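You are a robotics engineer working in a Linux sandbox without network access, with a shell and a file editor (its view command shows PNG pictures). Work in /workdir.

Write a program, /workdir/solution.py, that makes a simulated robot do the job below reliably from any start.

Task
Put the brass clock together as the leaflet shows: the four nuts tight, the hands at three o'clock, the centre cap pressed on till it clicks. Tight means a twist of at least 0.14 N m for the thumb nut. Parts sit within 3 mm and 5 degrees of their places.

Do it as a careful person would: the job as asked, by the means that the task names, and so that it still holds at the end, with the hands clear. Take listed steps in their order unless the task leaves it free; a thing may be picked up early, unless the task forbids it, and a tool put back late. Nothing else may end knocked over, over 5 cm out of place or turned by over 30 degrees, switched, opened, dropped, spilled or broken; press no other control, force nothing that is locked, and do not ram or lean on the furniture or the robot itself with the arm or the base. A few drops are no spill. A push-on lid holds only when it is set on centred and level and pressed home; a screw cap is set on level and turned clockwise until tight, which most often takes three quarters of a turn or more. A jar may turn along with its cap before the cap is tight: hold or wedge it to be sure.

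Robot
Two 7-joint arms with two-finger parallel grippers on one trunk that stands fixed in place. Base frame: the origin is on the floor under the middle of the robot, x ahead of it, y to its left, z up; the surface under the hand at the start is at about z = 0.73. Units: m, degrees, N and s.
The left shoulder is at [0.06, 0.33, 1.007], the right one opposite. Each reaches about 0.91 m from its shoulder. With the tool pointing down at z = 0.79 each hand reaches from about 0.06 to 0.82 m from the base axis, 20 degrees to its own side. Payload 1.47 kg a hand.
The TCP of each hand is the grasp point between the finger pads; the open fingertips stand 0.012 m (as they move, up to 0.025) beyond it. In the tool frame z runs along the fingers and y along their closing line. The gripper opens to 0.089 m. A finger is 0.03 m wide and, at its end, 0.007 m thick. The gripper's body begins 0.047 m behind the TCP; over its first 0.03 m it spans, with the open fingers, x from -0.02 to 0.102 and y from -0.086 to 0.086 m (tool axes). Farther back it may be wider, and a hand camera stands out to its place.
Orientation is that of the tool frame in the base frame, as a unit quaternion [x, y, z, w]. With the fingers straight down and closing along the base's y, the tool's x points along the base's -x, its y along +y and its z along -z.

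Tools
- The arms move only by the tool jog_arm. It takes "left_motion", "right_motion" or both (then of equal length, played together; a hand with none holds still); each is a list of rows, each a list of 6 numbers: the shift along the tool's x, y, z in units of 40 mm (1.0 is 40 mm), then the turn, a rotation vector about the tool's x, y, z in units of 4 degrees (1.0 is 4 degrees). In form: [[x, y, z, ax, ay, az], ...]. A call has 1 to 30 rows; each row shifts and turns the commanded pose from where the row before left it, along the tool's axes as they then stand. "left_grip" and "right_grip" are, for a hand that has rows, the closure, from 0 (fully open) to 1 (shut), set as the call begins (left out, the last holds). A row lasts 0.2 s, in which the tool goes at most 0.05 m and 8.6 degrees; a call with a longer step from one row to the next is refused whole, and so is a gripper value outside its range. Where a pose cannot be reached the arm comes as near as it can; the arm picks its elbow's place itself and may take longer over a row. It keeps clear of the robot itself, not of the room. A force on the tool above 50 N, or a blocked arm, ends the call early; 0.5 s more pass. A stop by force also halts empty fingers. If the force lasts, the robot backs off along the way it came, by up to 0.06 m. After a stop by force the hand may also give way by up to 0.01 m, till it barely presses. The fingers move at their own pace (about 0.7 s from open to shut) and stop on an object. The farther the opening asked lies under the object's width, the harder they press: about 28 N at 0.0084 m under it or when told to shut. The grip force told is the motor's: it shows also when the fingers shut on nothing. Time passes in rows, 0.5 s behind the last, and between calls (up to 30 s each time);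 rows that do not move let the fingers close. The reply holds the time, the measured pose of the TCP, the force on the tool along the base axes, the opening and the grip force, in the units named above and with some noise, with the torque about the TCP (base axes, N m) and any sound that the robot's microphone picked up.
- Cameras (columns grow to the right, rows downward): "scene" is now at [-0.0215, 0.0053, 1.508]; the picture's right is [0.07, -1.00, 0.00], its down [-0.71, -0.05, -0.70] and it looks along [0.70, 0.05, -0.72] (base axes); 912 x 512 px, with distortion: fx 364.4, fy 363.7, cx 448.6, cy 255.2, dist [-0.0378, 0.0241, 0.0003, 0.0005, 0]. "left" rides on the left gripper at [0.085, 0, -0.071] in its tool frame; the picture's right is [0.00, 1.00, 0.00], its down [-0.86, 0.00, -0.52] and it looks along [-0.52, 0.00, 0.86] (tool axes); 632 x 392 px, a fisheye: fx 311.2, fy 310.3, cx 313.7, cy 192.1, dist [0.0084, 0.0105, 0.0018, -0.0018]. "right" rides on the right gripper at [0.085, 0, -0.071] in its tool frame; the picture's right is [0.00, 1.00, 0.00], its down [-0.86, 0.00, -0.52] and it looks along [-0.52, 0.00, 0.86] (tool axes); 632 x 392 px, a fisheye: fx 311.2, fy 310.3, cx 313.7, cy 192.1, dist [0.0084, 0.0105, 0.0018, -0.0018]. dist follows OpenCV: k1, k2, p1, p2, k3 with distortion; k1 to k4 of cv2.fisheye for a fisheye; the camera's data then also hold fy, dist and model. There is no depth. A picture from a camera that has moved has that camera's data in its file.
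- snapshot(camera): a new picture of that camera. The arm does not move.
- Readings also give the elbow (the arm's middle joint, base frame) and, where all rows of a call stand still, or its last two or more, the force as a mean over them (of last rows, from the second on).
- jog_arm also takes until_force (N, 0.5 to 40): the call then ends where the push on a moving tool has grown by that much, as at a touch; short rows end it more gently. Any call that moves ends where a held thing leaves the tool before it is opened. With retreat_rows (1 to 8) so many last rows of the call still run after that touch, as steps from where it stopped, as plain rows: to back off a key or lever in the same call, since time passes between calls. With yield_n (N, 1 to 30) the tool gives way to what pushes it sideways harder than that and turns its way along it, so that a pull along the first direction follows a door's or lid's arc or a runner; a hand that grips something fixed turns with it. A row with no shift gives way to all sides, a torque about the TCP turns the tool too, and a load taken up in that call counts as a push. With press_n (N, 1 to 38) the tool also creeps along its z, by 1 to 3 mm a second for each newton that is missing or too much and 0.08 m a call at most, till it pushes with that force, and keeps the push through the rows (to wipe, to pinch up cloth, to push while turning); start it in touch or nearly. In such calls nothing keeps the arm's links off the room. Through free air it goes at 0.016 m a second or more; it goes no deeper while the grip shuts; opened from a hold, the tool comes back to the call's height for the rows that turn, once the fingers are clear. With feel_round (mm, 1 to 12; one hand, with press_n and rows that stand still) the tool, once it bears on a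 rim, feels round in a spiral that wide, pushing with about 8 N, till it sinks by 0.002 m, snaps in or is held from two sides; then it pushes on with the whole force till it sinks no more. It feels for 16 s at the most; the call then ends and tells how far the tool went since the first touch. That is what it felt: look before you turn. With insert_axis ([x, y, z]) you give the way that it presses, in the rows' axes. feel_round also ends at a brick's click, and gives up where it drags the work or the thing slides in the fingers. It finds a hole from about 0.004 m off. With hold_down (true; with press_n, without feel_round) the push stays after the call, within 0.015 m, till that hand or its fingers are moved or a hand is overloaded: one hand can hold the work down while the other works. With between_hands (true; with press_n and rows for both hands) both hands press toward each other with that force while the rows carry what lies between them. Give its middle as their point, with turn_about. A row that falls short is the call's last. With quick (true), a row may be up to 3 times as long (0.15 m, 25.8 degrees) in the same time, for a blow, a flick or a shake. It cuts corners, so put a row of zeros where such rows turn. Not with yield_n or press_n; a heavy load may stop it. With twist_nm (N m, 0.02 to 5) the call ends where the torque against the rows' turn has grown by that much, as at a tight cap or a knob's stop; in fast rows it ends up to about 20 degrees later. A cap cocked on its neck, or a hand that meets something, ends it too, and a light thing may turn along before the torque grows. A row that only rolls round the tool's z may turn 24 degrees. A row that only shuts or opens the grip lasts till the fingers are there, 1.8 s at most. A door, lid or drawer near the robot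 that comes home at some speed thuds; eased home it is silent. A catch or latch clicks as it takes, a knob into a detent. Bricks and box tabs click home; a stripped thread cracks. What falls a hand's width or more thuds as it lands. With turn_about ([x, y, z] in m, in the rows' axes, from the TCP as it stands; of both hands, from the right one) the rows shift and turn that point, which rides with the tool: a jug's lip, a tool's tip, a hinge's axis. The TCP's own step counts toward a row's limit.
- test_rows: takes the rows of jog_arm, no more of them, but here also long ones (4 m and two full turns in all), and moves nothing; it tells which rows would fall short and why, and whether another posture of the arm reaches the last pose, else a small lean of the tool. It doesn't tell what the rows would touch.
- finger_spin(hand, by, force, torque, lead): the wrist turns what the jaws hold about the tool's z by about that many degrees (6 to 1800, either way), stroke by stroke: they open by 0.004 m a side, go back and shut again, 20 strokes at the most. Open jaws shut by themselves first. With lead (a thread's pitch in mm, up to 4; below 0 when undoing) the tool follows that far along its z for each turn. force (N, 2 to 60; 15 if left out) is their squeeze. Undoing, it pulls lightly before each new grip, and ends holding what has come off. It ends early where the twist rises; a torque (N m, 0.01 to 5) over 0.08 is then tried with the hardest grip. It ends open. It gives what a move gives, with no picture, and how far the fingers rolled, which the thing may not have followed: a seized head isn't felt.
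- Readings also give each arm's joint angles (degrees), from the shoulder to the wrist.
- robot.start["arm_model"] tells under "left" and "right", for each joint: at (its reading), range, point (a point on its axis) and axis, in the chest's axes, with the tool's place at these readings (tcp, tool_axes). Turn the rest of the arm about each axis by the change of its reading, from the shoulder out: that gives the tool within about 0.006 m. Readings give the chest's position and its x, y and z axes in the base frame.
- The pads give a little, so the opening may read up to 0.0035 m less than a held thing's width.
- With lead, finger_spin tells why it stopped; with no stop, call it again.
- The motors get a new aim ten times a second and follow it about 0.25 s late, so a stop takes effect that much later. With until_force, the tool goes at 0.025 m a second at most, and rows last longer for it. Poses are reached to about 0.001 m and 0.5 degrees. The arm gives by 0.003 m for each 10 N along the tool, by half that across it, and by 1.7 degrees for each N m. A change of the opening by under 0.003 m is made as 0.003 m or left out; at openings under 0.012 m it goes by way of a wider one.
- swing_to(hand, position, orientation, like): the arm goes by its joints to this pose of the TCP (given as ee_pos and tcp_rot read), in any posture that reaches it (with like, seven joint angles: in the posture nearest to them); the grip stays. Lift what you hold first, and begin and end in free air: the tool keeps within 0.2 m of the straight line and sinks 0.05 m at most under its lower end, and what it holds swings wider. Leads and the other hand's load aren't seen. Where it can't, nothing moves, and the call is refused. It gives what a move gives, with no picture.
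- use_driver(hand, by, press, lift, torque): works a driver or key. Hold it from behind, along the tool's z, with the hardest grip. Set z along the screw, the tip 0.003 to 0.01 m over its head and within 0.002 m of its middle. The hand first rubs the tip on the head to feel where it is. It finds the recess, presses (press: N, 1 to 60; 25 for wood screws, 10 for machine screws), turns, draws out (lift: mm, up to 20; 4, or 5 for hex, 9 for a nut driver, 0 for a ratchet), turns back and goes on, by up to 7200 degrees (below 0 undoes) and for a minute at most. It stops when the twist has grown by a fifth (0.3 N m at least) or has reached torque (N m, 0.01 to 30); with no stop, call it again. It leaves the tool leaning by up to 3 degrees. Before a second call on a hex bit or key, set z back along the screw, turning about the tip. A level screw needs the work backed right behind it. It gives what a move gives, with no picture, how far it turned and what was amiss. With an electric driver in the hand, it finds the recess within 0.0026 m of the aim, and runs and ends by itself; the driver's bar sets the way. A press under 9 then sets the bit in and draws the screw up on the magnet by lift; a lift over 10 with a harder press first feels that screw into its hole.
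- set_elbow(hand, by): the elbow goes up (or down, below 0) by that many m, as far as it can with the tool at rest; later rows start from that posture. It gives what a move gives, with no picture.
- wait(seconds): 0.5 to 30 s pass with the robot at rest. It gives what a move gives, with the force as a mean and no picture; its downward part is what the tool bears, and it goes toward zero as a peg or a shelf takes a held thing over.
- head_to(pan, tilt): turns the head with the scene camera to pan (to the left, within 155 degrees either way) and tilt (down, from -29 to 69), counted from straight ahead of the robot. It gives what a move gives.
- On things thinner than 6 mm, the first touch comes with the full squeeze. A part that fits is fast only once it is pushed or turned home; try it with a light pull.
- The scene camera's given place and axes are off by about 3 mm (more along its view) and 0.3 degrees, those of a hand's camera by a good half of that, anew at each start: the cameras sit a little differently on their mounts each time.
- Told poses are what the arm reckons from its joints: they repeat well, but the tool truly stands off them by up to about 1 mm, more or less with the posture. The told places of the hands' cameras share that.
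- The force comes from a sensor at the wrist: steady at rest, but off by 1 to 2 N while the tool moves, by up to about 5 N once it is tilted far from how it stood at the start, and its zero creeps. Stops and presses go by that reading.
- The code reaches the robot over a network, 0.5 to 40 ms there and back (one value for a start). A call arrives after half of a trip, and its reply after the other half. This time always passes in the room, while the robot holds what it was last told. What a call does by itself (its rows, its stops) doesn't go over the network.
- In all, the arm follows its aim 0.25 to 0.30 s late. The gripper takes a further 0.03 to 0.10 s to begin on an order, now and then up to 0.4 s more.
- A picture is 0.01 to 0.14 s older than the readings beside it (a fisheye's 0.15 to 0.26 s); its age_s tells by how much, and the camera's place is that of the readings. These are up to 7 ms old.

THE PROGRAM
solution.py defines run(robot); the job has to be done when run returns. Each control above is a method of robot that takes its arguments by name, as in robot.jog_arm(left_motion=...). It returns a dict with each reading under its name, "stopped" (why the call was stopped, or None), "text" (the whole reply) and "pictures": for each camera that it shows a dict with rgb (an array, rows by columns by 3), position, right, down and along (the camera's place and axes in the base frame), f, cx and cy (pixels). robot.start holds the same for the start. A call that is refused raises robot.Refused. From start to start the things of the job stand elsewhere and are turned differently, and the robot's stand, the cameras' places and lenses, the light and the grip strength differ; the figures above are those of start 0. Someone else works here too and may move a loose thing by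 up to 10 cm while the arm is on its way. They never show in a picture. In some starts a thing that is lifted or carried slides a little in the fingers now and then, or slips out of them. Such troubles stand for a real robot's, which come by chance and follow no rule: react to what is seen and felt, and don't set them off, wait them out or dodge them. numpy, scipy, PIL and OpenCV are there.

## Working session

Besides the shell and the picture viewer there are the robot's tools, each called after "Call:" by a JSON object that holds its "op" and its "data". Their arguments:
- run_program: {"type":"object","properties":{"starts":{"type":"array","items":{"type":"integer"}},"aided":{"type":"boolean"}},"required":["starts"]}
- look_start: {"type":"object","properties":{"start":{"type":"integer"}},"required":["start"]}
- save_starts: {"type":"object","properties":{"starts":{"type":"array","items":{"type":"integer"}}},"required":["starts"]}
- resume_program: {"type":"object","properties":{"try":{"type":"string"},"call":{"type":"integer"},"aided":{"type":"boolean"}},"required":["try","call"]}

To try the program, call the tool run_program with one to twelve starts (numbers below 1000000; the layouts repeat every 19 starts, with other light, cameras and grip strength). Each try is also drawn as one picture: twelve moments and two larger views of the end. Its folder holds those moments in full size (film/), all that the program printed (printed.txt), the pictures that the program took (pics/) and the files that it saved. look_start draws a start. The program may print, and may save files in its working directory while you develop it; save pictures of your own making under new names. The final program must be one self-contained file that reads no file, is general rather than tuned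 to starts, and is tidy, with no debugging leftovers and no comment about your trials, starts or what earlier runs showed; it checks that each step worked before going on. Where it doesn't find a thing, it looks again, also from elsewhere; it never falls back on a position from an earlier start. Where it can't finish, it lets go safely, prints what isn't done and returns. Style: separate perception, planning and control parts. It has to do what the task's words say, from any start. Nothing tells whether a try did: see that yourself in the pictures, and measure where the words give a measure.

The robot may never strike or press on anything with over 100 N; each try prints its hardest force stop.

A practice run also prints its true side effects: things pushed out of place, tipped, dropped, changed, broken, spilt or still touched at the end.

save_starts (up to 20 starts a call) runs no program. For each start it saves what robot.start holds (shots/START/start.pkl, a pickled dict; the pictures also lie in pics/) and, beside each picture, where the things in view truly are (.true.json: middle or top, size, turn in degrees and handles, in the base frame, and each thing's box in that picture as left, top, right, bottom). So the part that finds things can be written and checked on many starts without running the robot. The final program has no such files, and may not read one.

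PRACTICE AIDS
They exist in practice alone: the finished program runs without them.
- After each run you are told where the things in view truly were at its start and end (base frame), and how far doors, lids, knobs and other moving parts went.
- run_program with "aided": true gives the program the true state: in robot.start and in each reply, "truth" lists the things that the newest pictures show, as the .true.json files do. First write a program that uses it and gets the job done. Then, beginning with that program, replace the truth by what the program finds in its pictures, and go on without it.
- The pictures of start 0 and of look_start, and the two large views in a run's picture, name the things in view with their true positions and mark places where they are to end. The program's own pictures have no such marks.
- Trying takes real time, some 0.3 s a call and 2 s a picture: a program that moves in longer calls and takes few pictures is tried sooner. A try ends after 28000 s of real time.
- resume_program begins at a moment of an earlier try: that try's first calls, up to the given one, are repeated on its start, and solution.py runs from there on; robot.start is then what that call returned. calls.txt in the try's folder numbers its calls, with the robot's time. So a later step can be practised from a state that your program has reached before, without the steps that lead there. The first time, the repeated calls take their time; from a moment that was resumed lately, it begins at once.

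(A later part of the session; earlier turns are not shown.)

```bash
cd /workdir; sed -n 1,400p dev/src/g_job.py
```

```text
# =============================================================================
# The job: finding things, handling them, and the leaflet's steps
# =============================================================================

# The least share of a thing's edges that must be borne out for it to count as seen:
GLIMPSED = 0.3                    # from afar, or half hidden
FOUND = 0.45                      # among other parts
CLEAR = 0.55                      # by itself, from close over it

NUT_TORQUE = 0.2                  # N m
TRIES = 6


class Lookout:
    """Finds the things and keeps the bench's picture of them true."""
    SURVEY_SPOTS = (("left", (560, 80, 970)), ("left", (550, 300, 970)), ("right", (560, -250, 970)))

    def __init__(self, rig):
        self.rig, self.bench, self.overviews = rig, rig.bench, 0

    def overview(self):
        """Pictures that together show the whole table; from other spots each time."""
        shift = ([0, 0, 0], [-50, -40, 0], [-50, 40, 0])[self.overviews % 3]
        self.overviews += 1
        views = [self.rig.look_ahead(self.rig.arms[side], np.add(spot, shift)) for side, spot in self.SURVEY_SPOTS]
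        self.bench.table = TableTop(views)
        return views

    def survey(self):
        """Looks over the whole table and finds every loose thing on it."""
        bench, views, taken = self.bench, self.overview(), []
        for thing in (*bench.trays, bench.clock, bench.front, bench.dial, bench.cap):
            level, riders = thing.pose[2, 3], bench.riders(thing)
            fit = locate(thing, riders, views, np.r_[BENCH_MIDDLE, level], BENCH_RADIUS, free_places(bench.table, thing, taken))
            note("survey", thing.name, fit)  #dev
            if fit.support < GLIMPSED:
                raise Setback(f"the {thing.name} is not to be seen")
            thing.put(at_height(fit.pose, level))
            if thing is bench.front:
                bench.stand.put(thing.pose)
                riders = [bench.stand]
            taken += [footprint(found) for found in (thing, *riders)]

    def find(self, thing):
        """Looks for a thing that is not where it was: twice near there, and after that all over the table."""
        bench, tray = self.bench, thing.carrier
        thing.misses.append(thing.pose)
        last_seen = thing.misses[0][:3, 3]
        views = self.overview()
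        views.append(self.rig.look_ahead(self.rig.arms[best_placed(last_seen)],
                                         [np.clip(last_seen[0] - 130, 440, 640), last_seen[1], 910]))
        if tray in bench.trays:
            fit = self.seek(tray, views, tray.pose[:3, 3], 130)
            if fit.support > CLEAR and gap(fit.pose, tray.pose) > 6:
                return tray.put(fit.pose)
        middle, span = (last_seen[:2], 130) if len(thing.misses) < 3 else (BENCH_MIDDLE, BENCH_RADIUS)
        surfaces = [(None, TABLE_Z + thing.base)]
        if thing is bench.front:
            surfaces.append((None, bench.stand.pose[2, 3]))
        elif thing in bench.parts:
            surfaces += [(tray, tray.pose[2, 3]) for tray in bench.trays]
        fits = [(self.seek(thing, views, np.r_[middle, level], span, tray), tray) for tray, level in surfaces]
        fit, tray = max(fits, key=lambda entry: entry[0].support)
        note("find", thing.name, *[f for f, _ in fits], "was", thing.pose)  #dev
        if fit.support > (CLEAR if thing in bench.parts else GLIMPSED):
            thing.put(fit.pose, tray)

    def seek(self, thing, views, centre, span, tray=None):
        """The likeliest place for the thing on a tray, or on the table, that no other thing takes up."""
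        bench, riders = self.bench, self.bench.riders(thing)
        own = [thing, tray, *riders] + [bench.stand] * (thing is bench.front)
        taken = [footprint(other) for other in bench.things if other not in own and not isinstance(other.carrier, Arm)]
        taken += [pose[None, :2, 3] for pose in thing.misses[1:]]
        fit = locate(thing, riders, views, centre, span, free_places(bench.table, thing, taken, tray))
        return replace(fit, pose=at_height(fit.pose, centre[2]))

    def calibrate(self, side):
        """Finds how the camera sits on the hand, by rolling it over the back plate."""
        arm, clock, views = self.rig.arms[side], self.bench.clock, []
        for lean in (0, 6, 12, 18, 24, 30):
            axes = tool_axes(bearing(clock.pose[:3, 3] - SHOULDERS[side]), lean)
            tool = frame(axes, clock.pose[:3, 3] + axes[:, 2] * (SAFE_Z + 30 - clock.pose[2, 3]) / axes[2, 2])
            if spare_reach(side, tool) > 5:
                break
        for roll in (0, 120, 0, -120):
            self.rig.travel(arm, tool @ upright(0, 0, 0, roll), FULL_OPENING)
            if roll or not views:
                views.append(arm.look())
        for view in views:
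            view.tool = view.told @ inverse(arm.mount)
        fix, fits = calibrate(views, clock)
        note("calibrated", side, fix[:3, 3], turn_vector(fix), *fits)  #dev
        if min(fit.support for fit in fits) < FOUND:
            raise Missing(clock)
        arm.fix, arm.calibrated = fix, True
        clock.put(fits[0].pose)

    def find_clock(self, views):
        """Measures the clock's pose in the views, the newest last."""
        bench, clock = self.bench, self.bench.clock
        marks = [part for part in (bench.front, bench.dial) if part.carrier is clock]
        others = bench.fitted(but=marks)
        whole = replace(clock, shape=Shape(Placed(BACK_PLATE, np.eye(4)), *(Placed(part.shape, part.place) for part in marks)))
        fit = sight(whole, views[-1], 12, others)
        if len(views) > 1 and gap(fit.pose, clock.pose) < 2:
            fit = refine(whole.shape, at_height(fit.pose, clock.pose[2, 3]), views, level_freedom(clock, 0.4), others, reaches=(1.5,))
            fit = refine(whole.shape, fit.pose, views[-1:], [1, 1, 0, 0, 0, 1], others, reaches=(1.5,))
        note("  clock", fit, (fit.pose - clock.pose)[:3, 3])  #dev
        if fit.support < FOUND:
            raise Missing(clock)
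        clock.put(upright(*fit.pose[:2, 3], TABLE_Z + BACK_HEIGHT, yaw_of(fit.pose)))
        clock.misses.clear()

    def views_of(self, part, yaws=(0, 45, -45)):
        """Views of a part on the clock, from one side after another; the clock's pose is renewed with each."""
        for yaw in yaws:
            if yaw is None:
                view = self.rig.look(self.rig.arm_over(part))
            else:
                arm = self.rig.arm_over(part) or self.rig.arms[best_placed(part.pose[:3, 3])]
                view = self.rig.look_at(arm, tool_axes(yaw), part.pose[:3, 3], FULL_OPENING)
            self.find_clock([view])
            yield view

    def check_seat(self, part, allowance=4.5):
        """Makes sure that the part is on its pin, and no higher over its seat than the allowance."""
        for view in self.views_of(part, [None] * bool(self.rig.arm_over(part)) + [0, 45, -45]):
            fit = sight_on_seat(part, view, self.bench.fitted(but=[part]))
            note("  seated", fit.support, fit.count, inverse(part.pose) @ fit.pose)  #dev
            if fit.support > GLIMPSED and abs(fit.pose[2, 3] - part.pose[2, 3]) < allowance:
                return
        raise Missing(part)

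    def measure_turns(self, parts, yaws):
        """Measures how far the parts are turned on their pins."""
        for view in self.views_of(parts[0], yaws):
            fits = [sight_turn(part, view, self.bench.fitted(but=[part])) for part in parts]
            for part, fit in zip(parts, fits):  #dev
                note("  turn", part.name, fit.support, fit.count, inverse(self.bench.seat_of(part)) @ fit.pose)  #dev
            if min(fit.support for fit in fits) > FOUND:
                for part, fit in zip(parts, fits):
                    part.place = upright(*part.seat[:3, 3], yaw_of(inverse(self.bench.clock.pose) @ fit.pose))
                return
        raise Setback(f"the {parts[0].name} is not to be seen")

    def follow_in_jaws(self, part, view):
        """Follows a held part that has slid."""
        arm = part.carrier
        part.put(arm.pose @ inverse(view.tool) @ sight_in_jaws(part, view).pose, arm)


class Handler:
    """Takes things, carries them and sets them down."""

    def __init__(self, rig, lookout):
        self.rig, self.bench, self.lookout = rig, rig.bench, lookout

    def take(self, part, plan):
        """Picks the part up as planned."""
        if plan is None:
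            raise Setback(f"no arm can carry the {part.name}")
        arm, opening, others = self.rig.arms[plan.side], part.grip.width + JAW_ROOM, self.bench.surroundings(part)
        resting, middle = part.pose[2, 3], apply(part.pose, [0, 0, part.shape.top / 2])
        overhead = self.rig.look_at(arm, (part.pose @ plan.grasp)[:3, :3], middle, opening + 20, 17.0 + part.shape.radius / 8)
        fit = sight(part, overhead, 12, others)
        note("take", part.name, plan.side, "yaw %.0f lean %.0f" % (bearing(overhead.tool[:3, 0]), 180 - tilt_of(overhead.tool)), fit, (fit.pose - part.pose)[:3, 3])  #dev
        if fit.support < CLEAR:
            raise Missing(part)
        part.put(at_height(fit.pose, resting), part.carrier)
        part.misses.clear()
        tool = part.pose @ plan.grasp
        self.rig.reach_down(arm, tool, opening, resting + part.shape.top)
        arm.set_jaws(0)
        gripped = arm.look()
        fit = sight(part, gripped, 6, others)
        fit = refine(part.shape, at_height(fit.pose, (fit.pose[2, 3] + resting) / 2), [gripped],
                     [1, 1, 0, 0, 0, part.keyed], others, reaches=(1.5,))
        note("  gripped", "w %.1f" % arm.opening, "off", apply(inverse(tool), arm.pose[:3, 3]), "F", arm.force, fit, "moved", (fit.pose - part.pose)[:3, 3])  #dev
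        if not part.grip.fits(arm.opening) or fit.support < GLIMPSED:
            raise Missing(part)
        arm.aim = arm.pose
        part.origin, part.clarity = (part.carrier, part.place), fit.support
        part.put(fit.pose, arm)
        note("  in hand", apply(part.place, [0, 0, part.grip.height]), "plan", apply(inverse(plan.grasp), [0, 0, part.grip.height]))  #dev

    def lift(self, arm):
        """Draws a held part slowly off its peg, then up over everything."""
        if arm.aim[2, 3] < SAFE_Z:
            arm.move(shifted(arm.aim, 30 * UP), pace=6.0)
        self.rig.rise(arm)

    def let_go(self, arm, part, pose, carrier):
        part.put(pose, carrier)
        arm.set_jaws(part.grip.width + JAW_ROOM)
        arm.move(shifted(arm.aim, (part.grip.depth + part.shape.top - part.grip.height + 8) * UP), pace=8.0)
        self.rig.rise(arm)

    def set_on_table(self, part, spot):
        arm, tool = part.carrier, tool_for(part, spot)
        arm.move(shifted(tool, min(8.0, arm.aim[2, 3] - tool[2, 3]) * UP), pace=15.0)
        arm.feel_down(np.arange(arm.aim[2, 3] - 1, tool[2, 3] - 6, -1.0))
        self.let_go(arm, part, upright(*part.pose[:2, 3], spot[2, 3], yaw_of(part.pose)), None)

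    def put_aside(self, part, avoid, sides=tuple(SHOULDERS)):
        """Carries the part to a bare spot on the table, clear of the points to avoid and in reach of one of those arms."""
        held = isinstance(part.carrier, Arm)
        for spot in islice(plan_parking(self.bench, part, avoid, [part.carrier.side] if held else sides), 0, 60, 5):
            plan = None if held else plan_transfer(self.bench, part, spot)
            if held or plan:
                break
        else:
            raise Setback(f"there is no room for the {part.name}")
        note("park", spot)  #dev
        if not held:
            self.take(part, plan)
            spot = plan.goal
        arm = part.carrier
        self.lift(arm)
        self.rig.travel(arm, at_height(spot @ inverse(part.place), arm.aim[2, 3]))
        self.set_on_table(part, spot)

    def fetch(self, part):
        """Takes the part so that it can go on its seat; by way of the table, if neither arm reaches both ends."""
        bench, seat = self.bench, self.bench.seat_of(part)
        leans = (0,) if part in bench.nuts else None
        plan = plan_transfer(bench, part, seat, leans)
        if plan is None:
            self.put_aside(part, footprint(bench.clock), [best_placed(seat[:3, 3])])
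            plan = plan_transfer(bench, part, seat, leans)
        self.take(part, plan)
        part.seat = inverse(bench.clock.pose) @ plan.goal

    def bring_to_pin(self, part):
        """Brings the part to just over its pin, and lines the two up by sight."""
        if not isinstance(part.carrier, Arm):
            self.fetch(part)
        arm, seat = part.carrier, self.bench.seat_of(part)
        self.lift(arm)
        views = [self.rig.look_at(arm, (seat @ inverse(part.place))[:3, :3], apply(seat, [0, 0, part.gates[0] / 2]))]
        tool = self.line_up(part, views)
        arm.move(at_height(tool, arm.aim[2, 3]), pace=15.0)
        arm.move(shifted(tool, min(part.gates[0] + 12, arm.aim[2, 3] - tool[2, 3]) * UP), pace=10.0)
        tool = self.line_up(part, views + [self.rig.look(arm)])
        arm.home_in(shifted(tool, (part.gates[0] + 2.5) * UP), 7.0)

    def line_up(self, part, views):
        """The tool's pose with the held part on its seat, as the views show the two."""
        self.lookout.follow_in_jaws(part, views[-1])
        views[-1].load = self.rig.load_of(part.carrier)
        self.lookout.find_clock(views)
        return tool_for(part, self.bench.seat_of(part))

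    def height_left(self, part):
        return part.pose[2, 3] - self.bench.seat_of(part)[2, 3]

    def sink(self, part, force):
        """Lowers the held part till it is pushed back with that force.  Gives its height over the seat."""
        arm = part.carrier
        floor = arm.pose[2, 3] - self.height_left(part)
        arm.feel_down(descent(arm.aim[2, 3], floor - 2 - force / 2, [floor + gate for gate in (0, *part.gates)]), force)
        note("  sink", force, (part.pose - self.bench.seat_of(part))[:3, 3], "F", arm.force)  #dev
        return self.height_left(part)

    def lower_on(self, part):
        """Lowers the held part to its seat: lightly, then firmly, and where it has caught, feeling round."""
        slack = np.clip(min(part.gates) - 1.5, 1.5, 5.0)
        for radius in (2.5, 2.5, 4.0, None):
            if self.sink(part, 3.0) < 1.5 or self.sink(part, 8.0) < slack:
                return
            self.lookout.follow_in_jaws(part, self.rig.look(part.carrier))
            if self.height_left(part) < slack:
                return
            if radius:
                part.carrier.feel_round(radius)
                note("  FEEL", (part.pose - self.bench.seat_of(part))[:3, 3], part.carrier.force)  #dev
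        raise Setback(f"the {part.name} does not go on")

    def start_thread(self, nut):
        """Turns the held nut back on its stud, then forward under a light push, till the thread has taken."""
        arm = nut.carrier
        for number in range(4):
            if self.sink(nut, 3.0) > THREAD_LENGTH + 1 and self.sink(nut, 8.0) > THREAD_LENGTH + 1 and number:
                arm.feel_round(2.5)
            arm.roll(-155 - arm.wound)
            start = arm.aim  #dev
            jammed = arm.roll(310, twist_nm=0.1, press_n=4)
            fast = not jammed and arm.held_fast()
            note("  thread", jammed, fast, (arm.pose - start)[:3, 3], arm.force, arm.wound)  #dev
            if fast:
                return
            arm.roll(-155 - arm.wound)
            arm.move(shifted(arm.aim, 2 * UP))
            arm.roll(-arm.wound)
        raise Setback(f"the thread of {nut.name} does not take")

    def stand_over(self, part, tools, opening):
        """Chooses among tool poses in the part's frame, and looks there.  Gives the arm and the pose."""
        stance = plan_stance([part.pose @ tool for tool in tools], opening, self.bench.near(part.pose[:3, 3], 130, but=[part]))
        if stance is None:
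            raise Setback(f"no arm reaches the {part.name}")
        arm, tool = self.rig.arms[stance[0]], inverse(part.pose) @ stance[1]
        self.lookout.find_clock([self.rig.look_at(arm, stance[1][:3, :3], part.pose[:3, 3], opening + 20)])
        return arm, part.pose @ tool

    def lead(self, part):
        """Turns a part on its pin to where it should point: the anchor held by its tube, a hand loosely by its blade."""
        handle, loose = part.handle, part in self.bench.hands
        arm, tool = self.stand_over(part, [grasp_pose(handle, spot, lean) for spot in handle.spots for lean in handle.leans], 20)
        self.rig.reach_down(arm, tool, 20, part.pose[2, 3] + (2 if loose else part.shape.top))
        arm.set_jaws(handle.width + 1.2 if loose else 0)
        swing = yaw_of(inverse(part.place) @ part.seat)
        swing += 0.8 * np.sign(swing) * loose
        arm.follow([nudged(arm.aim, [0, 0, 0, 0, 0, share * swing], part.pose)
                    for share in np.linspace(0, 1, int(abs(swing) / 2) + 3)], until_force=4.0)
        note("  led", swing, arm.opening, arm.force, arm.reply["stopped"])  #dev
        arm.set_jaws(handle.width + 8)
        part.place = part.seat
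        self.rig.rise(arm)

    def free_hands(self):
        """After a setback: lifts both hands clear.  Gives a part that has slipped out and must be sought, if any."""
        sought = None
        for arm in self.rig.arms.values():
            arm.rest()
            arm.trust_reading()
            part = self.rig.held_by(arm)
            if part is not None and not part.grip.fits(arm.opening):
                note("LOST", part.name, part.pose)  #dev
                sought = None if self.guess_fall(part) else part
                arm.look()  #dev
            elif part is self.bench.clock:
                self.set_on_table(part, upright(*part.pose[:2, 3], TABLE_Z + part.base, yaw_of(part.pose)))
            if self.rig.held_by(arm) is None and arm.aim[2, 3] < SAFE_Z + 20:
                arm.set_jaws(min(arm.opening + JAW_ROOM, FULL_OPENING))
            self.lift(arm)
        return sought

    def guess_fall(self, part):
        """Reckons where a part that slipped out has come down.  Tells whether that is on its pin or where it came from."""
        lost = part.pose
        part.carrier, part.place = part.origin
        if part.seat is not None and gap(lost, self.bench.seat_of(part)) < 4:
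            part.carrier, part.place = self.bench.clock, part.seat
        elif gap(lost, part.pose) > 20:
            part.put(upright(*lost[:2, 3], TABLE_Z + part.base, yaw_of(lost)))
            return False
        return True


class Clockmaker:
    """The leaflet's steps.  Each checks its outcome, and may be begun anew after a setback."""

    def __init__(self, robot):
        self.robot, self.bench = robot, Bench()
        self.rig = Rig(robot, self.bench)
        self.lookout = Lookout(self.rig)
        self.handler = Handler(self.rig, self.lookout)
        self.clicks_before_cap = 0

    def bring_clock_near(self):
        """Moves the back plate to where both arms reach all of it; first the cap, if that lies in the way."""
        bench, clock = self.bench, self.bench.clock
        way = plan_work_spot(bench)
        note("way", *way)  #dev
        if not way:
            return
        poses = [pose for a, b in zip([clock.pose] + way, way) for pose in between(a, b)]
        if isinstance(bench.cap.carrier, Arm) or clock_clearance(poses, footprint(bench.cap)) < 22:
            self.handler.put_aside(bench.cap, np.concatenate([apply(pose, BACK_PLATE.cloud)[::5, :2] for pose in poses]))
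        self.handler.take(clock, plan_transfer(bench, clock, way[-1]))
        for pose in [clock.pose] + way:
            clock.carrier.move(shifted(pose, 4 * UP) @ inverse(clock.place), pace=10.0)
        self.handler.set_on_table(clock, way[-1])

    def put_on(self, part):
        if part.carrier is not self.bench.clock:
            self.handler.bring_to_pin(part)
            self.handler.lower_on(part)
            self.handler.let_go(part.carrier, part, self.bench.seat_of(part), self.bench.clock)
        self.lookout.check_seat(part)

    def screw_on(self, nut):
        handler, clock, opening = self.handler, self.bench.clock, nut.grip.width + JAW_ROOM
        grasps = [grasp_pose(nut.grip, spot, 0) for spot in nut.grip.spots]
        if nut.carrier is clock:
            self.lookout.check_seat(nut, THREAD_LENGTH + 4)
            arm, tool = handler.stand_over(nut, grasps, opening)
            self.rig.reach_down(arm, shifted(tool, 2 * UP), opening, nut.pose[2, 3] + NUT.top + THREAD_LENGTH)
        else:
            handler.bring_to_pin(nut)
            handler.start_thread(nut)
            arm = nut.carrier
            nut.put(self.bench.seat_of(nut), clock)
            arm.set_jaws(opening)
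            arm.move(at_height(arm.aim, (nut.pose @ grasps[0])[2, 3] + THREAD_LENGTH - 2))
        for _ in range(3):
            stopped = arm.spin_home(1080, NUT_TORQUE, THREAD_PITCH)
            note("  spin", arm.pose[:3, 3] - nut.pose[:3, 3], arm.force, arm.wound, arm.opening, arm.reply["text"].split("\n")[-3:])  #dev
            if stopped:
                break
```

```bash
cd /workdir; sed -n 400,500p dev/src/g_job.py; cat dev/src/d_perception.py
```

```text
                break
        arm.set_jaws(opening)
        arm.roll(-arm.wound)
        handler.let_go(arm, nut, nut.pose, clock)
        if "torque" not in stopped:
            raise Setback(f"{nut.name} has not come tight")
        self.lookout.check_seat(nut)

    def point(self, parts, yaws):
        """Looks at parts that turn on their pins, and leads one that is off till all point as they should."""
        for _ in range(8):
            self.lookout.measure_turns(parts, yaws)
            astray = [part for part in parts if abs(yaw_of(inverse(part.seat) @ part.place)) > 2.2]
            if not astray:
                return
            self.handler.lead(astray[0])
        raise Setback(f"the {astray[0].name} does not stay as it is set")

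    def press_cap_on(self):
        """Sets the cap on, and presses on its top with the shut fingertips, harder each time, till it clicks."""
        cap = self.bench.cap
        if cap.carrier is not self.bench.clock:
            self.clicks_before_cap = self.rig.clicks()
        self.put_on(cap)
        tools = [frame(tool_axes(yaw), (CAP_HEIGHT + fingertip(0)) * UP) for yaw in range(-180, 180, 15)]
        arm, tool = self.handler.stand_over(cap, tools, 0)
        arm.move(at_height(tool, arm.aim[2, 3]), 0)
        arm.home_in(shifted(tool, 8 * UP), 5.0)
        touched = arm.feel_down(np.arange(tool[2, 3] + 7, tool[2, 3] - 8, -1.0))
        note("  cap top", touched, (arm.pose - tool)[:3, 3])  #dev
        for force in (15, 25, 32, 38):
            if touched and self.rig.clicks() == self.clicks_before_cap:
                arm.push(force)
        arm.move(shifted(arm.aim, 20 * UP), pace=8.0)
        if self.rig.clicks() == self.clicks_before_cap:
            raise Setback("the cap has not clicked")

    def clear_away(self):
        """Sets down whatever is still held and takes both hands away from the clock."""
        self.handler.free_hands()
        for part in filter(None, map(self.rig.held_by, self.rig.arms.values())):
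            self.handler.put_aside(part, footprint(self.bench.clock))
        for arm in self.rig.arms.values():
            self.rig.withdraw(arm)

    def steps(self):
        bench = self.bench

        def fitting(*parts):
            return [(f"put on the {part.name}", partial(self.put_on, part)) for part in parts]

        set_hands = partial(self.point, bench.hands, (-45, 0, 45))
        return [("get the arms ready", self.rig.get_ready),
                ("find the parts", self.lookout.survey),
                ("calibrate the left camera", partial(self.lookout.calibrate, "left")),
                ("bring the back plate near", self.bring_clock_near),
                ("calibrate the right camera", partial(self.lookout.calibrate, "right")),
                *fitting(*bench.wheels, *bench.pillars),
                ("set the anchor straight", partial(self.point, [bench.anchor], (0, 45, -45))),
                *fitting(bench.front),
                *((f"screw on {nut.name}", partial(self.screw_on, nut)) for nut in bench.nuts),
                *fitting(bench.dial, bench.hour_wheel, *bench.hands),
                ("set the hands to three o'clock", set_hands),
                ("press the cap on", self.press_cap_on),
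                ("check the hands", set_hands)]

    def attempt(self, step):
        """Does the step, mending what goes wrong.  Tells whether it was done."""
        trouble = None
        for _ in range(TRIES):
            try:
                if trouble is not None:
                    sought = self.handler.free_hands() or getattr(trouble, "thing", None)
                    if sought is not None:
                        self.lookout.find(sought)
                step()
                return True
            except (Setback, self.robot.Refused) as error:
                trouble = error
                print("Setback:", error)
                note("SETBACK", error)  #dev
        return False


def run(robot):
    robot = DevRobot(robot)  #dev
    maker = Clockmaker(robot)
    dev_restore(maker)  #dev
    undone = maker.steps()
    undone = dev_steps(maker, undone)  #dev
    try:
        while undone and maker.attempt(undone[0][1]):
            undone.pop(0)
    finally:
        cleared = maker.attempt(maker.clear_away)
        names = [name for name, _ in undone] + ["take the hands away"] * (not cleared)
        print("Not done: " + "; ".join(names) if names else "The clock is together.")
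        note("END", names[:1])  #dev
# =============================================================================
# Perception
# =============================================================================

BENCH_MIDDLE, BENCH_RADIUS = np.array([700.0, 20.0]), 560.0


def told_pose(picture):
    axes = Rotation.from_matrix(np.c_[picture["right"], picture["down"], picture["along"]]).as_matrix()
    return frame(axes, 1000 * np.array(picture["position"]))


class View:
    """A hand camera's picture.  `mount` is the camera's told pose on the tool; `fix` corrects it."""

    def __init__(self, picture, tool, mount, fix, opening):
        self.tool, self.told, self.fix, self.opening = tool, tool @ mount, fix, opening
        self.rgb, self.load = picture["rgb"], None
        self.focal = np.array([picture["f"], picture["fy"]])
        self.middle = np.array([picture["cx"], picture["cy"]])
        self.distortion = np.r_[np.array(picture["dist"])[::-1], 1.0]
        self.boxes = gripper_boxes(opening)[:12]
        self.smooth = cv2.GaussianBlur(self.rgb.astype(np.float32), (0, 0), 0.6)
        self.smooth *= 110 / max(np.percentile(self.smooth[::4, ::4].mean(2), 75), 20)
        red, green, blue = cv2.split(np.log(self.smooth + 12))
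        self.cues = cv2.merge([(red + green + blue) / 3, 1.5 * (red - green), red - blue])

    @property
    def pose(self):
        return self.told @ self.fix

    @property
    def eye(self):
        return self.pose[:3, 3]

    def project(self, points):
        local = apply(inverse(self.pose), points)
        off_axis = np.maximum(norm(local[..., :2]), 1e-9)
        angle = np.arctan2(off_axis, local[..., 2])
        scale = angle * np.polyval(self.distortion, angle ** 2) / off_axis
        return local[..., :2] * scale[..., None] * self.focal + self.middle

    def shows(self, points, margin=0.8):
        """Which points lie in the picture and not behind the hand's own fingers."""
        pixels = self.project(points)
        inside = np.all((pixels > 5) & (pixels < np.array(self.rgb.shape[1::-1]) - 6), axis=-1)
        inside &= norm(pixels - self.middle) < 325
        eye = apply(inverse(self.tool), self.eye)
        span = apply(inverse(self.tool), points) - eye
        span = np.where(np.abs(span) < 1e-6, 1e-6, span)
        for low, high in self.boxes:
            first, second = (low - margin - eye) / span, (high + margin - eye) / span
            enter, leave = np.minimum(first, second).max(-1), np.maximum(first, second).min(-1)
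            inside &= (enter > leave) | (enter > 1)
        return inside


def sample(image, pixels):
    pixels = pixels.astype(np.float32)
    return cv2.remap(image, pixels[..., 0], pixels[..., 1], cv2.INTER_CUBIC, borderMode=cv2.BORDER_REPLICATE)


def visible_edges(view, shape, pose, others=()):
    """The shape's edges that the view shows, past the fingers and the other (shape, pose) pairs."""
    edges = shape.edges(apply(inverse(pose), view.eye)).placed(pose)
    edges = edges.only(view.shows(edges.points))
    if view.load is not None and view.load[0] is not shape:
        others = [*others, (view.load[0], view.tool @ view.load[1])]
    for other, other_pose in others:
        back = inverse(other_pose)
        edges = edges.only(~other.hides(apply(back, edges.points), apply(back, view.eye), 1.2))
    return edges


@dataclass
class Matches:
    """For each model point: its edge's normal in the picture and how far along it a real edge lies."""
    pixels: np.ndarray
    normal: np.ndarray
    offset: np.ndarray
    strength: np.ndarray
    found: np.ndarray


def match_edges(view, edges, reach):
    pixels = view.project(edges.points)
    along = view.project(edges.points + 0.1 * edges.along) - pixels
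    along /= np.maximum(norm(along), 1e-9)[:, None]
    normal = np.c_[along[:, 1], -along[:, 0]]
    if not len(pixels):
        return Matches(pixels, normal, np.zeros(0), np.zeros(0), np.zeros(0, bool))
    steps = np.arange(-reach - 2, reach + 2.01, 0.25)
    line = pixels[:, None] + steps[:, None] * normal[:, None]
    profile = sum(sample(view.smooth, line + side * along[:, None]) for side in (-0.9, 0, 0.9)) / 3
    change = norm(profile[:, 9:-3] - profile[:, 3:-9])
    gold = profile[..., 0] + profile[..., 1] - profile[..., 2]
    ridge = 2 * gold[:, 6:-6] - gold[:, :-12] - gold[:, 12:]
    response, steps = np.where(edges.kind[:, None] == STEP, change, edges.kind[:, None] * ridge), steps[6:-6]
    before, peak, after = response[:, :-2], response[:, 1:-1], response[:, 2:]
    nearness = np.exp(-0.5 * (steps[1:-1] / (0.7 * reach)) ** 2)
    merit = np.where((peak >= before) & (peak > after), np.sqrt(np.maximum(peak, 0)) * nearness, 0)
    pick = np.arange(len(pixels)), merit.argmax(1)
    bend = np.minimum(before[pick] - 2 * peak[pick] + after[pick], -1e-6)
    offset = steps[1:-1][pick[1]] + 0.125 * np.clip((before[pick] - after[pick]) / bend, -1, 1)
    return Matches(pixels, normal, offset, peak[pick], (merit[pick] > 0) & (peak[pick] > 7))


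@dataclass
class Fit:
    """A pose, the share of the model's visible edges that the pictures bear out, and their number."""
    pose: np.ndarray
    support: float
    count: int


def support_of(shape, pose, views, others=()):
    matches = [match_edges(view, visible_edges(view, shape, pose, others), 2.0) for view in views]
    good = np.concatenate([m.found & (np.abs(m.offset) < 0.9) for m in matches])
    return Fit(pose, float(good.sum() / max(len(good), 25)), len(good))


def edge_weights(matches, reach):
    return (matches.found * np.clip(matches.strength / 30, 0.2, 1)
            / (1 + (matches.offset / (0.6 * reach - 0.4)) ** 2) ** 2)


def refine(shape, pose, views, freedom, others=(), about=None, reaches=(4, 2.5, 1.5)):
    """Fits the shape's edges to the views.

    `freedom` tells how far (three shifts, three turns, in the frame `about`)
    the true pose is likely to lie from the given one.
    """
    prior = squared_up(pose)
    about = prior if about is None else squared_up(about)
    step, stiffness = np.zeros(6), np.diag(1 / np.maximum(freedom, 1e-3) ** 2)
    for reach in reaches:
        pose, seen = nudged(prior, step, about), []
        probes = [nudged(prior, step + probe, about) for probe in 0.01 * np.eye(6)]
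        for view in views:
            own = visible_edges(view, shape, pose, others).placed(inverse(pose))
            pixels = view.project(apply(pose, own.points))
            seen.append((view, own, np.stack([view.project(apply(probe, own.points)) - pixels for probe in probes], 1) / 0.01))
        for _ in range(5):
            normal_matrix, pull = stiffness.copy(), -stiffness @ step
            for view, own, motion in seen:
                matches = match_edges(view, own.placed(nudged(prior, step, about)), reach)
                slopes, weights = np.sum(motion * matches.normal[:, None], 2), edge_weights(matches, reach) / 0.7 ** 2
                normal_matrix += slopes.T @ (weights[:, None] * slopes)
                pull += slopes.T @ (weights * matches.offset)
            change = np.linalg.solve(normal_matrix, pull)
            step = step + change
            if np.abs(change).max() < 0.015 * reach:
                break
    return support_of(shape, nudged(prior, step, about), views, others)


def direction_map(views, centre, z, ticks):
    """The pictures' edges as they would lie on a level plane: doubled direction, strength up to 1."""
    points = np.stack(np.meshgrid(centre[0] + ticks, centre[1] + ticks, [z], indexing="ij"), -1)[:, :, 0]
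    cell = ticks[1] - ticks[0]
    total, weights = np.zeros(points.shape[:2], np.complex64), np.full(points.shape[:2], 1e-9, np.float32)
    for view in views:
        distance = norm(points[::4, ::4] - view.eye)
        weight = view.shows(points[::4, ::4], 2.0) * (200 / distance) ** 4
        if not weight.any():
            continue
        blur = max(0.5, 0.5 * cell * view.focal[0] / distance.min())
        cues = sample(cv2.GaussianBlur(view.cues, (0, 0), blur), view.project(points))
        cues = cv2.GaussianBlur(cues, (0, 0), 0.7)
        slope = np.gradient(cues, axis=0) + 1j * np.gradient(cues, axis=1)
        direction = (slope * slope).sum(2)
        weight = cv2.resize(weight.astype(np.float32), total.shape)
        total += weight * direction / (np.abs(direction) + 0.035 ** 2)
        weights += weight
    return total / weights


def search(shapes, views, centre, span, yaws=(0.0,), cell=1.0, allowed=None):
    """Slides and turns upright shapes, given as (shape, pose) pairs about `centre`, over the pictures.

    Gives the best pose of the group and its score, from 0 to 1.
    """
    eye = min((view.eye for view in views), key=lambda eye: norm(eye - centre))
    pieces = []
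    for yaw in yaws:
        placed = [(shape, upright(*centre, yaw) @ pose) for shape, pose in shapes]
        edges = Edges.joined(shape.edges(apply(inverse(pose), eye)).placed(pose) for shape, pose in placed)
        pieces.append(edges.only((np.abs(edges.along[:, 2]) < 0.5) & (edges.kind == STEP)))
    radius = int(max(norm(edges.points[:, :2] - centre[:2]).max() for edges in pieces) / cell) + 3
    half = int(span / cell) + 1
    size = cv2.getOptimalDFTSize(2 * (radius + half) + 1)
    ticks = (np.arange(size) - radius - half) * cell
    shifts = np.stack(np.meshgrid(*[ticks[radius:radius + 2 * half + 1]] * 2, [0.0], indexing="ij"), -1)[:, :, 0]
    barred = norm(shifts) > span + cell
    if allowed is not None:
        barred |= ~allowed(centre + shifts)
    spectra, best = {}, (upright(*centre), -1.0)
    for yaw, edges in zip(yaws, pieces):
        cells = np.round((edges.points[:, :2] - centre[:2]) / cell).astype(int) + radius
        wanted = -(edges.along[:, 0] + 1j * edges.along[:, 1]) ** 2
        levels, product = np.round(edges.points[:, 2]), 0
        for level in np.unique(levels):
            if level not in spectra:
                spectra[level] = fft.fft2(direction_map(views, centre, level, ticks))
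            stencil = np.zeros((size, size), np.complex64)
            np.add.at(stencil, tuple(cells[levels == level].T), wanted[levels == level])
            product = product + spectra[level] * np.conj(fft.fft2(stencil))
        scores = np.where(barred, -1, fft.ifft2(product).real[:2 * half + 1, :2 * half + 1] / len(levels))
        peak = np.unravel_index(scores.argmax(), scores.shape)
        if scores[peak] > best[1]:
            best = upright(*(centre + shifts[peak]), yaw), float(scores[peak])
    return best


def calibrate(views, thing):
    """The correction of the camera's told pose that makes several views of one level thing agree."""
    def unpack(values):
        return frame(turn(values[3:6]), values[:3]), upright(*values[6:8], thing.pose[2, 3], values[8])

    def errors(values):
        fix, pose = unpack(values)
        misses = [values[:3] / 2.0, values[3:6] / 0.2]
        for view, own, matches in seen:
            view.fix = fix
            moved = np.sum((view.project(apply(pose, own)) - matches.pixels) * matches.normal, 1)
            misses.append((moved - matches.offset) * np.sqrt(edge_weights(matches, reach)) / 0.7)
        return np.concatenate(misses)

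    poses = [refine(thing.shape, sight(thing, view, 15).pose, [view], [3, 3, 3, 0.3, 0.3, 1]).pose for view in views]
    values = np.r_[np.zeros(6), poses[0][:2, 3], yaw_of(poses[0])]
    for reach in (2, 2, 1.5, 1.5):
        seen = []
        for view, pose in zip(views, poses):
            edges = visible_edges(view, thing.shape, pose)
            seen.append((view, apply(inverse(pose), edges.points), match_edges(view, edges, reach)))
        values = least_squares(errors, values, max_nfev=6).x
        fix, pose = unpack(values)
        poses = [pose] * len(views)
        for view in views:
            view.fix = fix
    return fix, [support_of(thing.shape, pose, [view]) for view in views]


def read_dial(view, pose):
    """The dial's pose, turned till its numerals lie on the dark strokes in the picture."""
    light = view.cues[..., 0]
    darkness = np.clip(cv2.morphologyEx(light, cv2.MORPH_BLACKHAT, np.ones((5, 5))), 0, 0.5)
    strokes = DIAL.edges(1e4 * UP)
    poses = [pose @ upright(0, 0, 0, yaw) for yaw in np.arange(0, 360, 0.75)]
    points = np.array([apply(turned, strokes.points[strokes.kind == DARK_LINE]) for turned in poses])
    seen = view.shows(points)
    return poses[np.argmax((sample(darkness, view.project(points)) * seen).sum(1) / (seen.sum(1) + 1))]


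def level_freedom(thing, height=0.7):
    return np.array([4, 4, height, 0, 0, 4 * thing.keyed])


def sight(thing, view, span, others=(), allowed=None):
    """Looks in one close view for an upright thing near where it is thought to be."""
    expected = thing.pose
    unmoved = refine(thing.shape, expected, [view], level_freedom(thing, 0.3), others)
    cell = max(0.5, span / 60, thing.shape.radius / 90)
    yaws = [yaw_of(expected)]
    if thing.keyed and thing.shape is not DIAL:
        step = np.degrees(1.5 * cell / thing.shape.radius)
        yaws = yaws + np.arange(-1, 1.001, 1 / np.ceil(min(span, 60) / step)) * min(span, 60)
    pose, _ = search([(thing.shape, np.eye(4))], [view], expected[:3, 3], span, yaws, cell, allowed)
    if thing.shape is DIAL:
        pose = read_dial(view, refine(DIAL, pose, [view], [4, 4, 0.3, 0, 0, 0], others).pose)
    moved = refine(thing.shape, pose, [view], level_freedom(thing, 0.3), others)
    return moved if moved.support > unmoved.support + 0.05 else unmoved


def sight_turn(part, view, others):
    """Measures the turn of a part that sits on its pin."""
    fits = [refine(part.shape, part.pose @ upright(0, 0, 0, yaw), [view], [0.4, 0.4, 0.4, 0, 0, 4], others, reaches=(3, 1.5))
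            for yaw in sorted(range(-48, 49, 4), key=abs)]
    return max(fits, key=lambda fit: round(fit.support, 1))


def sight_in_jaws(part, view):
    """The pose of a held part, which may have slid or swung between the pads."""
    def fit_from(x, z, swing):
        start = nudged(expected, [x, 0, z, 0, swing, 0], pads)
        return refine(part.shape, start, [view], [1.5, 0.3, 1.5, 0.5, 3, 0.5 * part.keyed], about=pads, reaches=(3, 1.5))

    pads, expected = view.tool @ upright(0, 0, 18), view.tool @ part.place
    best = fit_from(0, 0, 0)
    if best.support < 0.8 * part.clarity:
        for fit in (fit_from(x, z, swing) for x in (0, -4, 4) for z in (0, 3, 6, -3) for swing in (0, -8, 8)):
            best = fit if fit.support > best.support + 0.1 else best
    change = inverse(pads) @ best.pose @ inverse(expected) @ pads
    unmoved = support_of(part.shape, expected, [view])
    note("  hold", "%.2f" % best.support, "unmoved %.2f ref %.2f" % (unmoved.support, part.clarity), best.count, change[:3, 3], turn_vector(change))  #dev
    slid = norm(change[:3, 3]) > 1.3 or norm(turn_vector(change)) * min(part.shape.radius + part.shape.top, 90) > 120
    return best if slid and best.support > unmoved.support + 0.1 else unmoved


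def sight_on_seat(part, view, others):
    """Measures how a part sits that has been set on its pin: its height above all."""
    fits = [refine(part.shape, shifted(part.pose, rise * UP), [view], [0.3, 0.3, 3, 0, 0, 4 * part.keyed], others)
            for rise in (0, *part.gates)]
    return max(fits, key=lambda fit: fit.support + 0.1 * (fit is fits[0]))


def locate(thing, riders, views, centre, span, allowed):
    """Looks for a loose thing, at any turn, on the level of `centre` and within `span` of it."""
    cell = 3.0 if thing.shape.radius > 52 else 1.0
    by_outline = thing.keyed and thing.shape is not DIAL
    yaws = np.arange(-180, 180, np.degrees(1.7 * cell / thing.shape.radius)) if by_outline else [0.0]
    pose, score = search([(thing.shape, np.eye(4))], views, centre, span, yaws, cell, allowed)
    if score <= 0:
        return Fit(pose, 0.0, 0)
    cloud = apply(pose, thing.shape.cloud)
    view = max(views, key=lambda view: view.shows(cloud).mean() / norm(view.eye - pose[:3, 3]))
    if thing.shape is DIAL:
        pose = read_dial(view, refine(DIAL, pose, [view], [4, 4, 0.3, 0, 0, 0]).pose)
    best, best_merit = None, -1.0
    for yaw in (0, 90, 180, 270) if by_outline else (0,):
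        turned = pose @ upright(0, 0, 0, yaw)
        others = [(rider.shape, turned @ rider.place) for rider in riders]
        fit = refine(thing.shape, turned, [view], level_freedom(thing, 0.3), others, reaches=(6, 3, 2))
        loads = [refine(rider.shape, fit.pose @ rider.place, [view], [1.5, 1.5, 0, 0, 0, 0], reaches=(2.5,)).support
                 for rider in riders]
        merit = fit.support + sum(loads) / max(len(loads), 1)
        if merit > best_merit:
            best, best_merit = fit, merit
    return best


class TableTop:
    """The table as the views show it, by its tint."""
    CELL = 4.0

    def __init__(self, views):
        ticks = np.arange(-BENCH_RADIUS, BENCH_RADIUS, self.CELL)
        points = np.stack(np.meshgrid(BENCH_MIDDLE[0] + ticks, BENCH_MIDDLE[1] + ticks, [TABLE_Z], indexing="ij"), -1)[:, :, 0]
        middle = norm((points[..., :2] - BENCH_MIDDLE) / [170, 500]) < 1
        bare = np.zeros(middle.shape, np.uint8)
        for view in views:
            seen = view.shows(points, 3.0)
            redness = sample(cv2.GaussianBlur(view.cues[..., 1], (0, 0), 1.5), view.project(points))
            green, wood = np.percentile(redness[seen & middle], [25, 85])
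            bare |= seen & (redness < green + 0.28 * (wood - green))
        bare = cv2.morphologyEx(bare, cv2.MORPH_OPEN, np.ones((3, 3)))
        outline = max(cv2.findContours(bare, cv2.RETR_EXTERNAL, cv2.CHAIN_APPROX_SIMPLE)[0], key=cv2.contourArea)
        top = cv2.fillConvexPoly(np.zeros_like(bare), cv2.convexHull(outline), 1)
        self.maps = [cv2.distanceTransform(np.pad(area, 1), cv2.DIST_L2, 5)[1:-1, 1:-1] * self.CELL
                     for area in (top, top & bare, top & ~bare)]

    def look_up(self, which, points):
        cells = np.round((points[..., :2] - BENCH_MIDDLE + BENCH_RADIUS) / self.CELL).astype(int)
        cells = np.clip(cells, 0, len(self.maps[which]) - 1)
        return self.maps[which][cells[..., 0], cells[..., 1]]

    def from_edge(self, points):
        """How far the points lie inside the table's edge."""
        return self.look_up(0, points)

    def room(self, points):
        """How far round the points the table is bare."""
        return self.look_up(1, points)

    def cover(self, points):
        """How far round the points the table is covered."""
        return self.look_up(2, points)


def free_places(table, sought, taken, tray=None):
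    """A test for the points, on the table or on a tray, where the thing sought may stand clear of the points taken."""
    covered = cKDTree(np.concatenate([np.zeros((1, 2)), *taken]))

    def allowed(points):
        if tray is None:
            free = (table.from_edge(points) > 4) & (table.cover(points) >= sought.core)
        else:
            free = tray.shape.solids[0].figure(apply(inverse(tray.pose), points)) < 0
        free[free] = covered.query(points[free][:, :2], distance_upper_bound=8)[0] > 7
        return free
    return allowed
```

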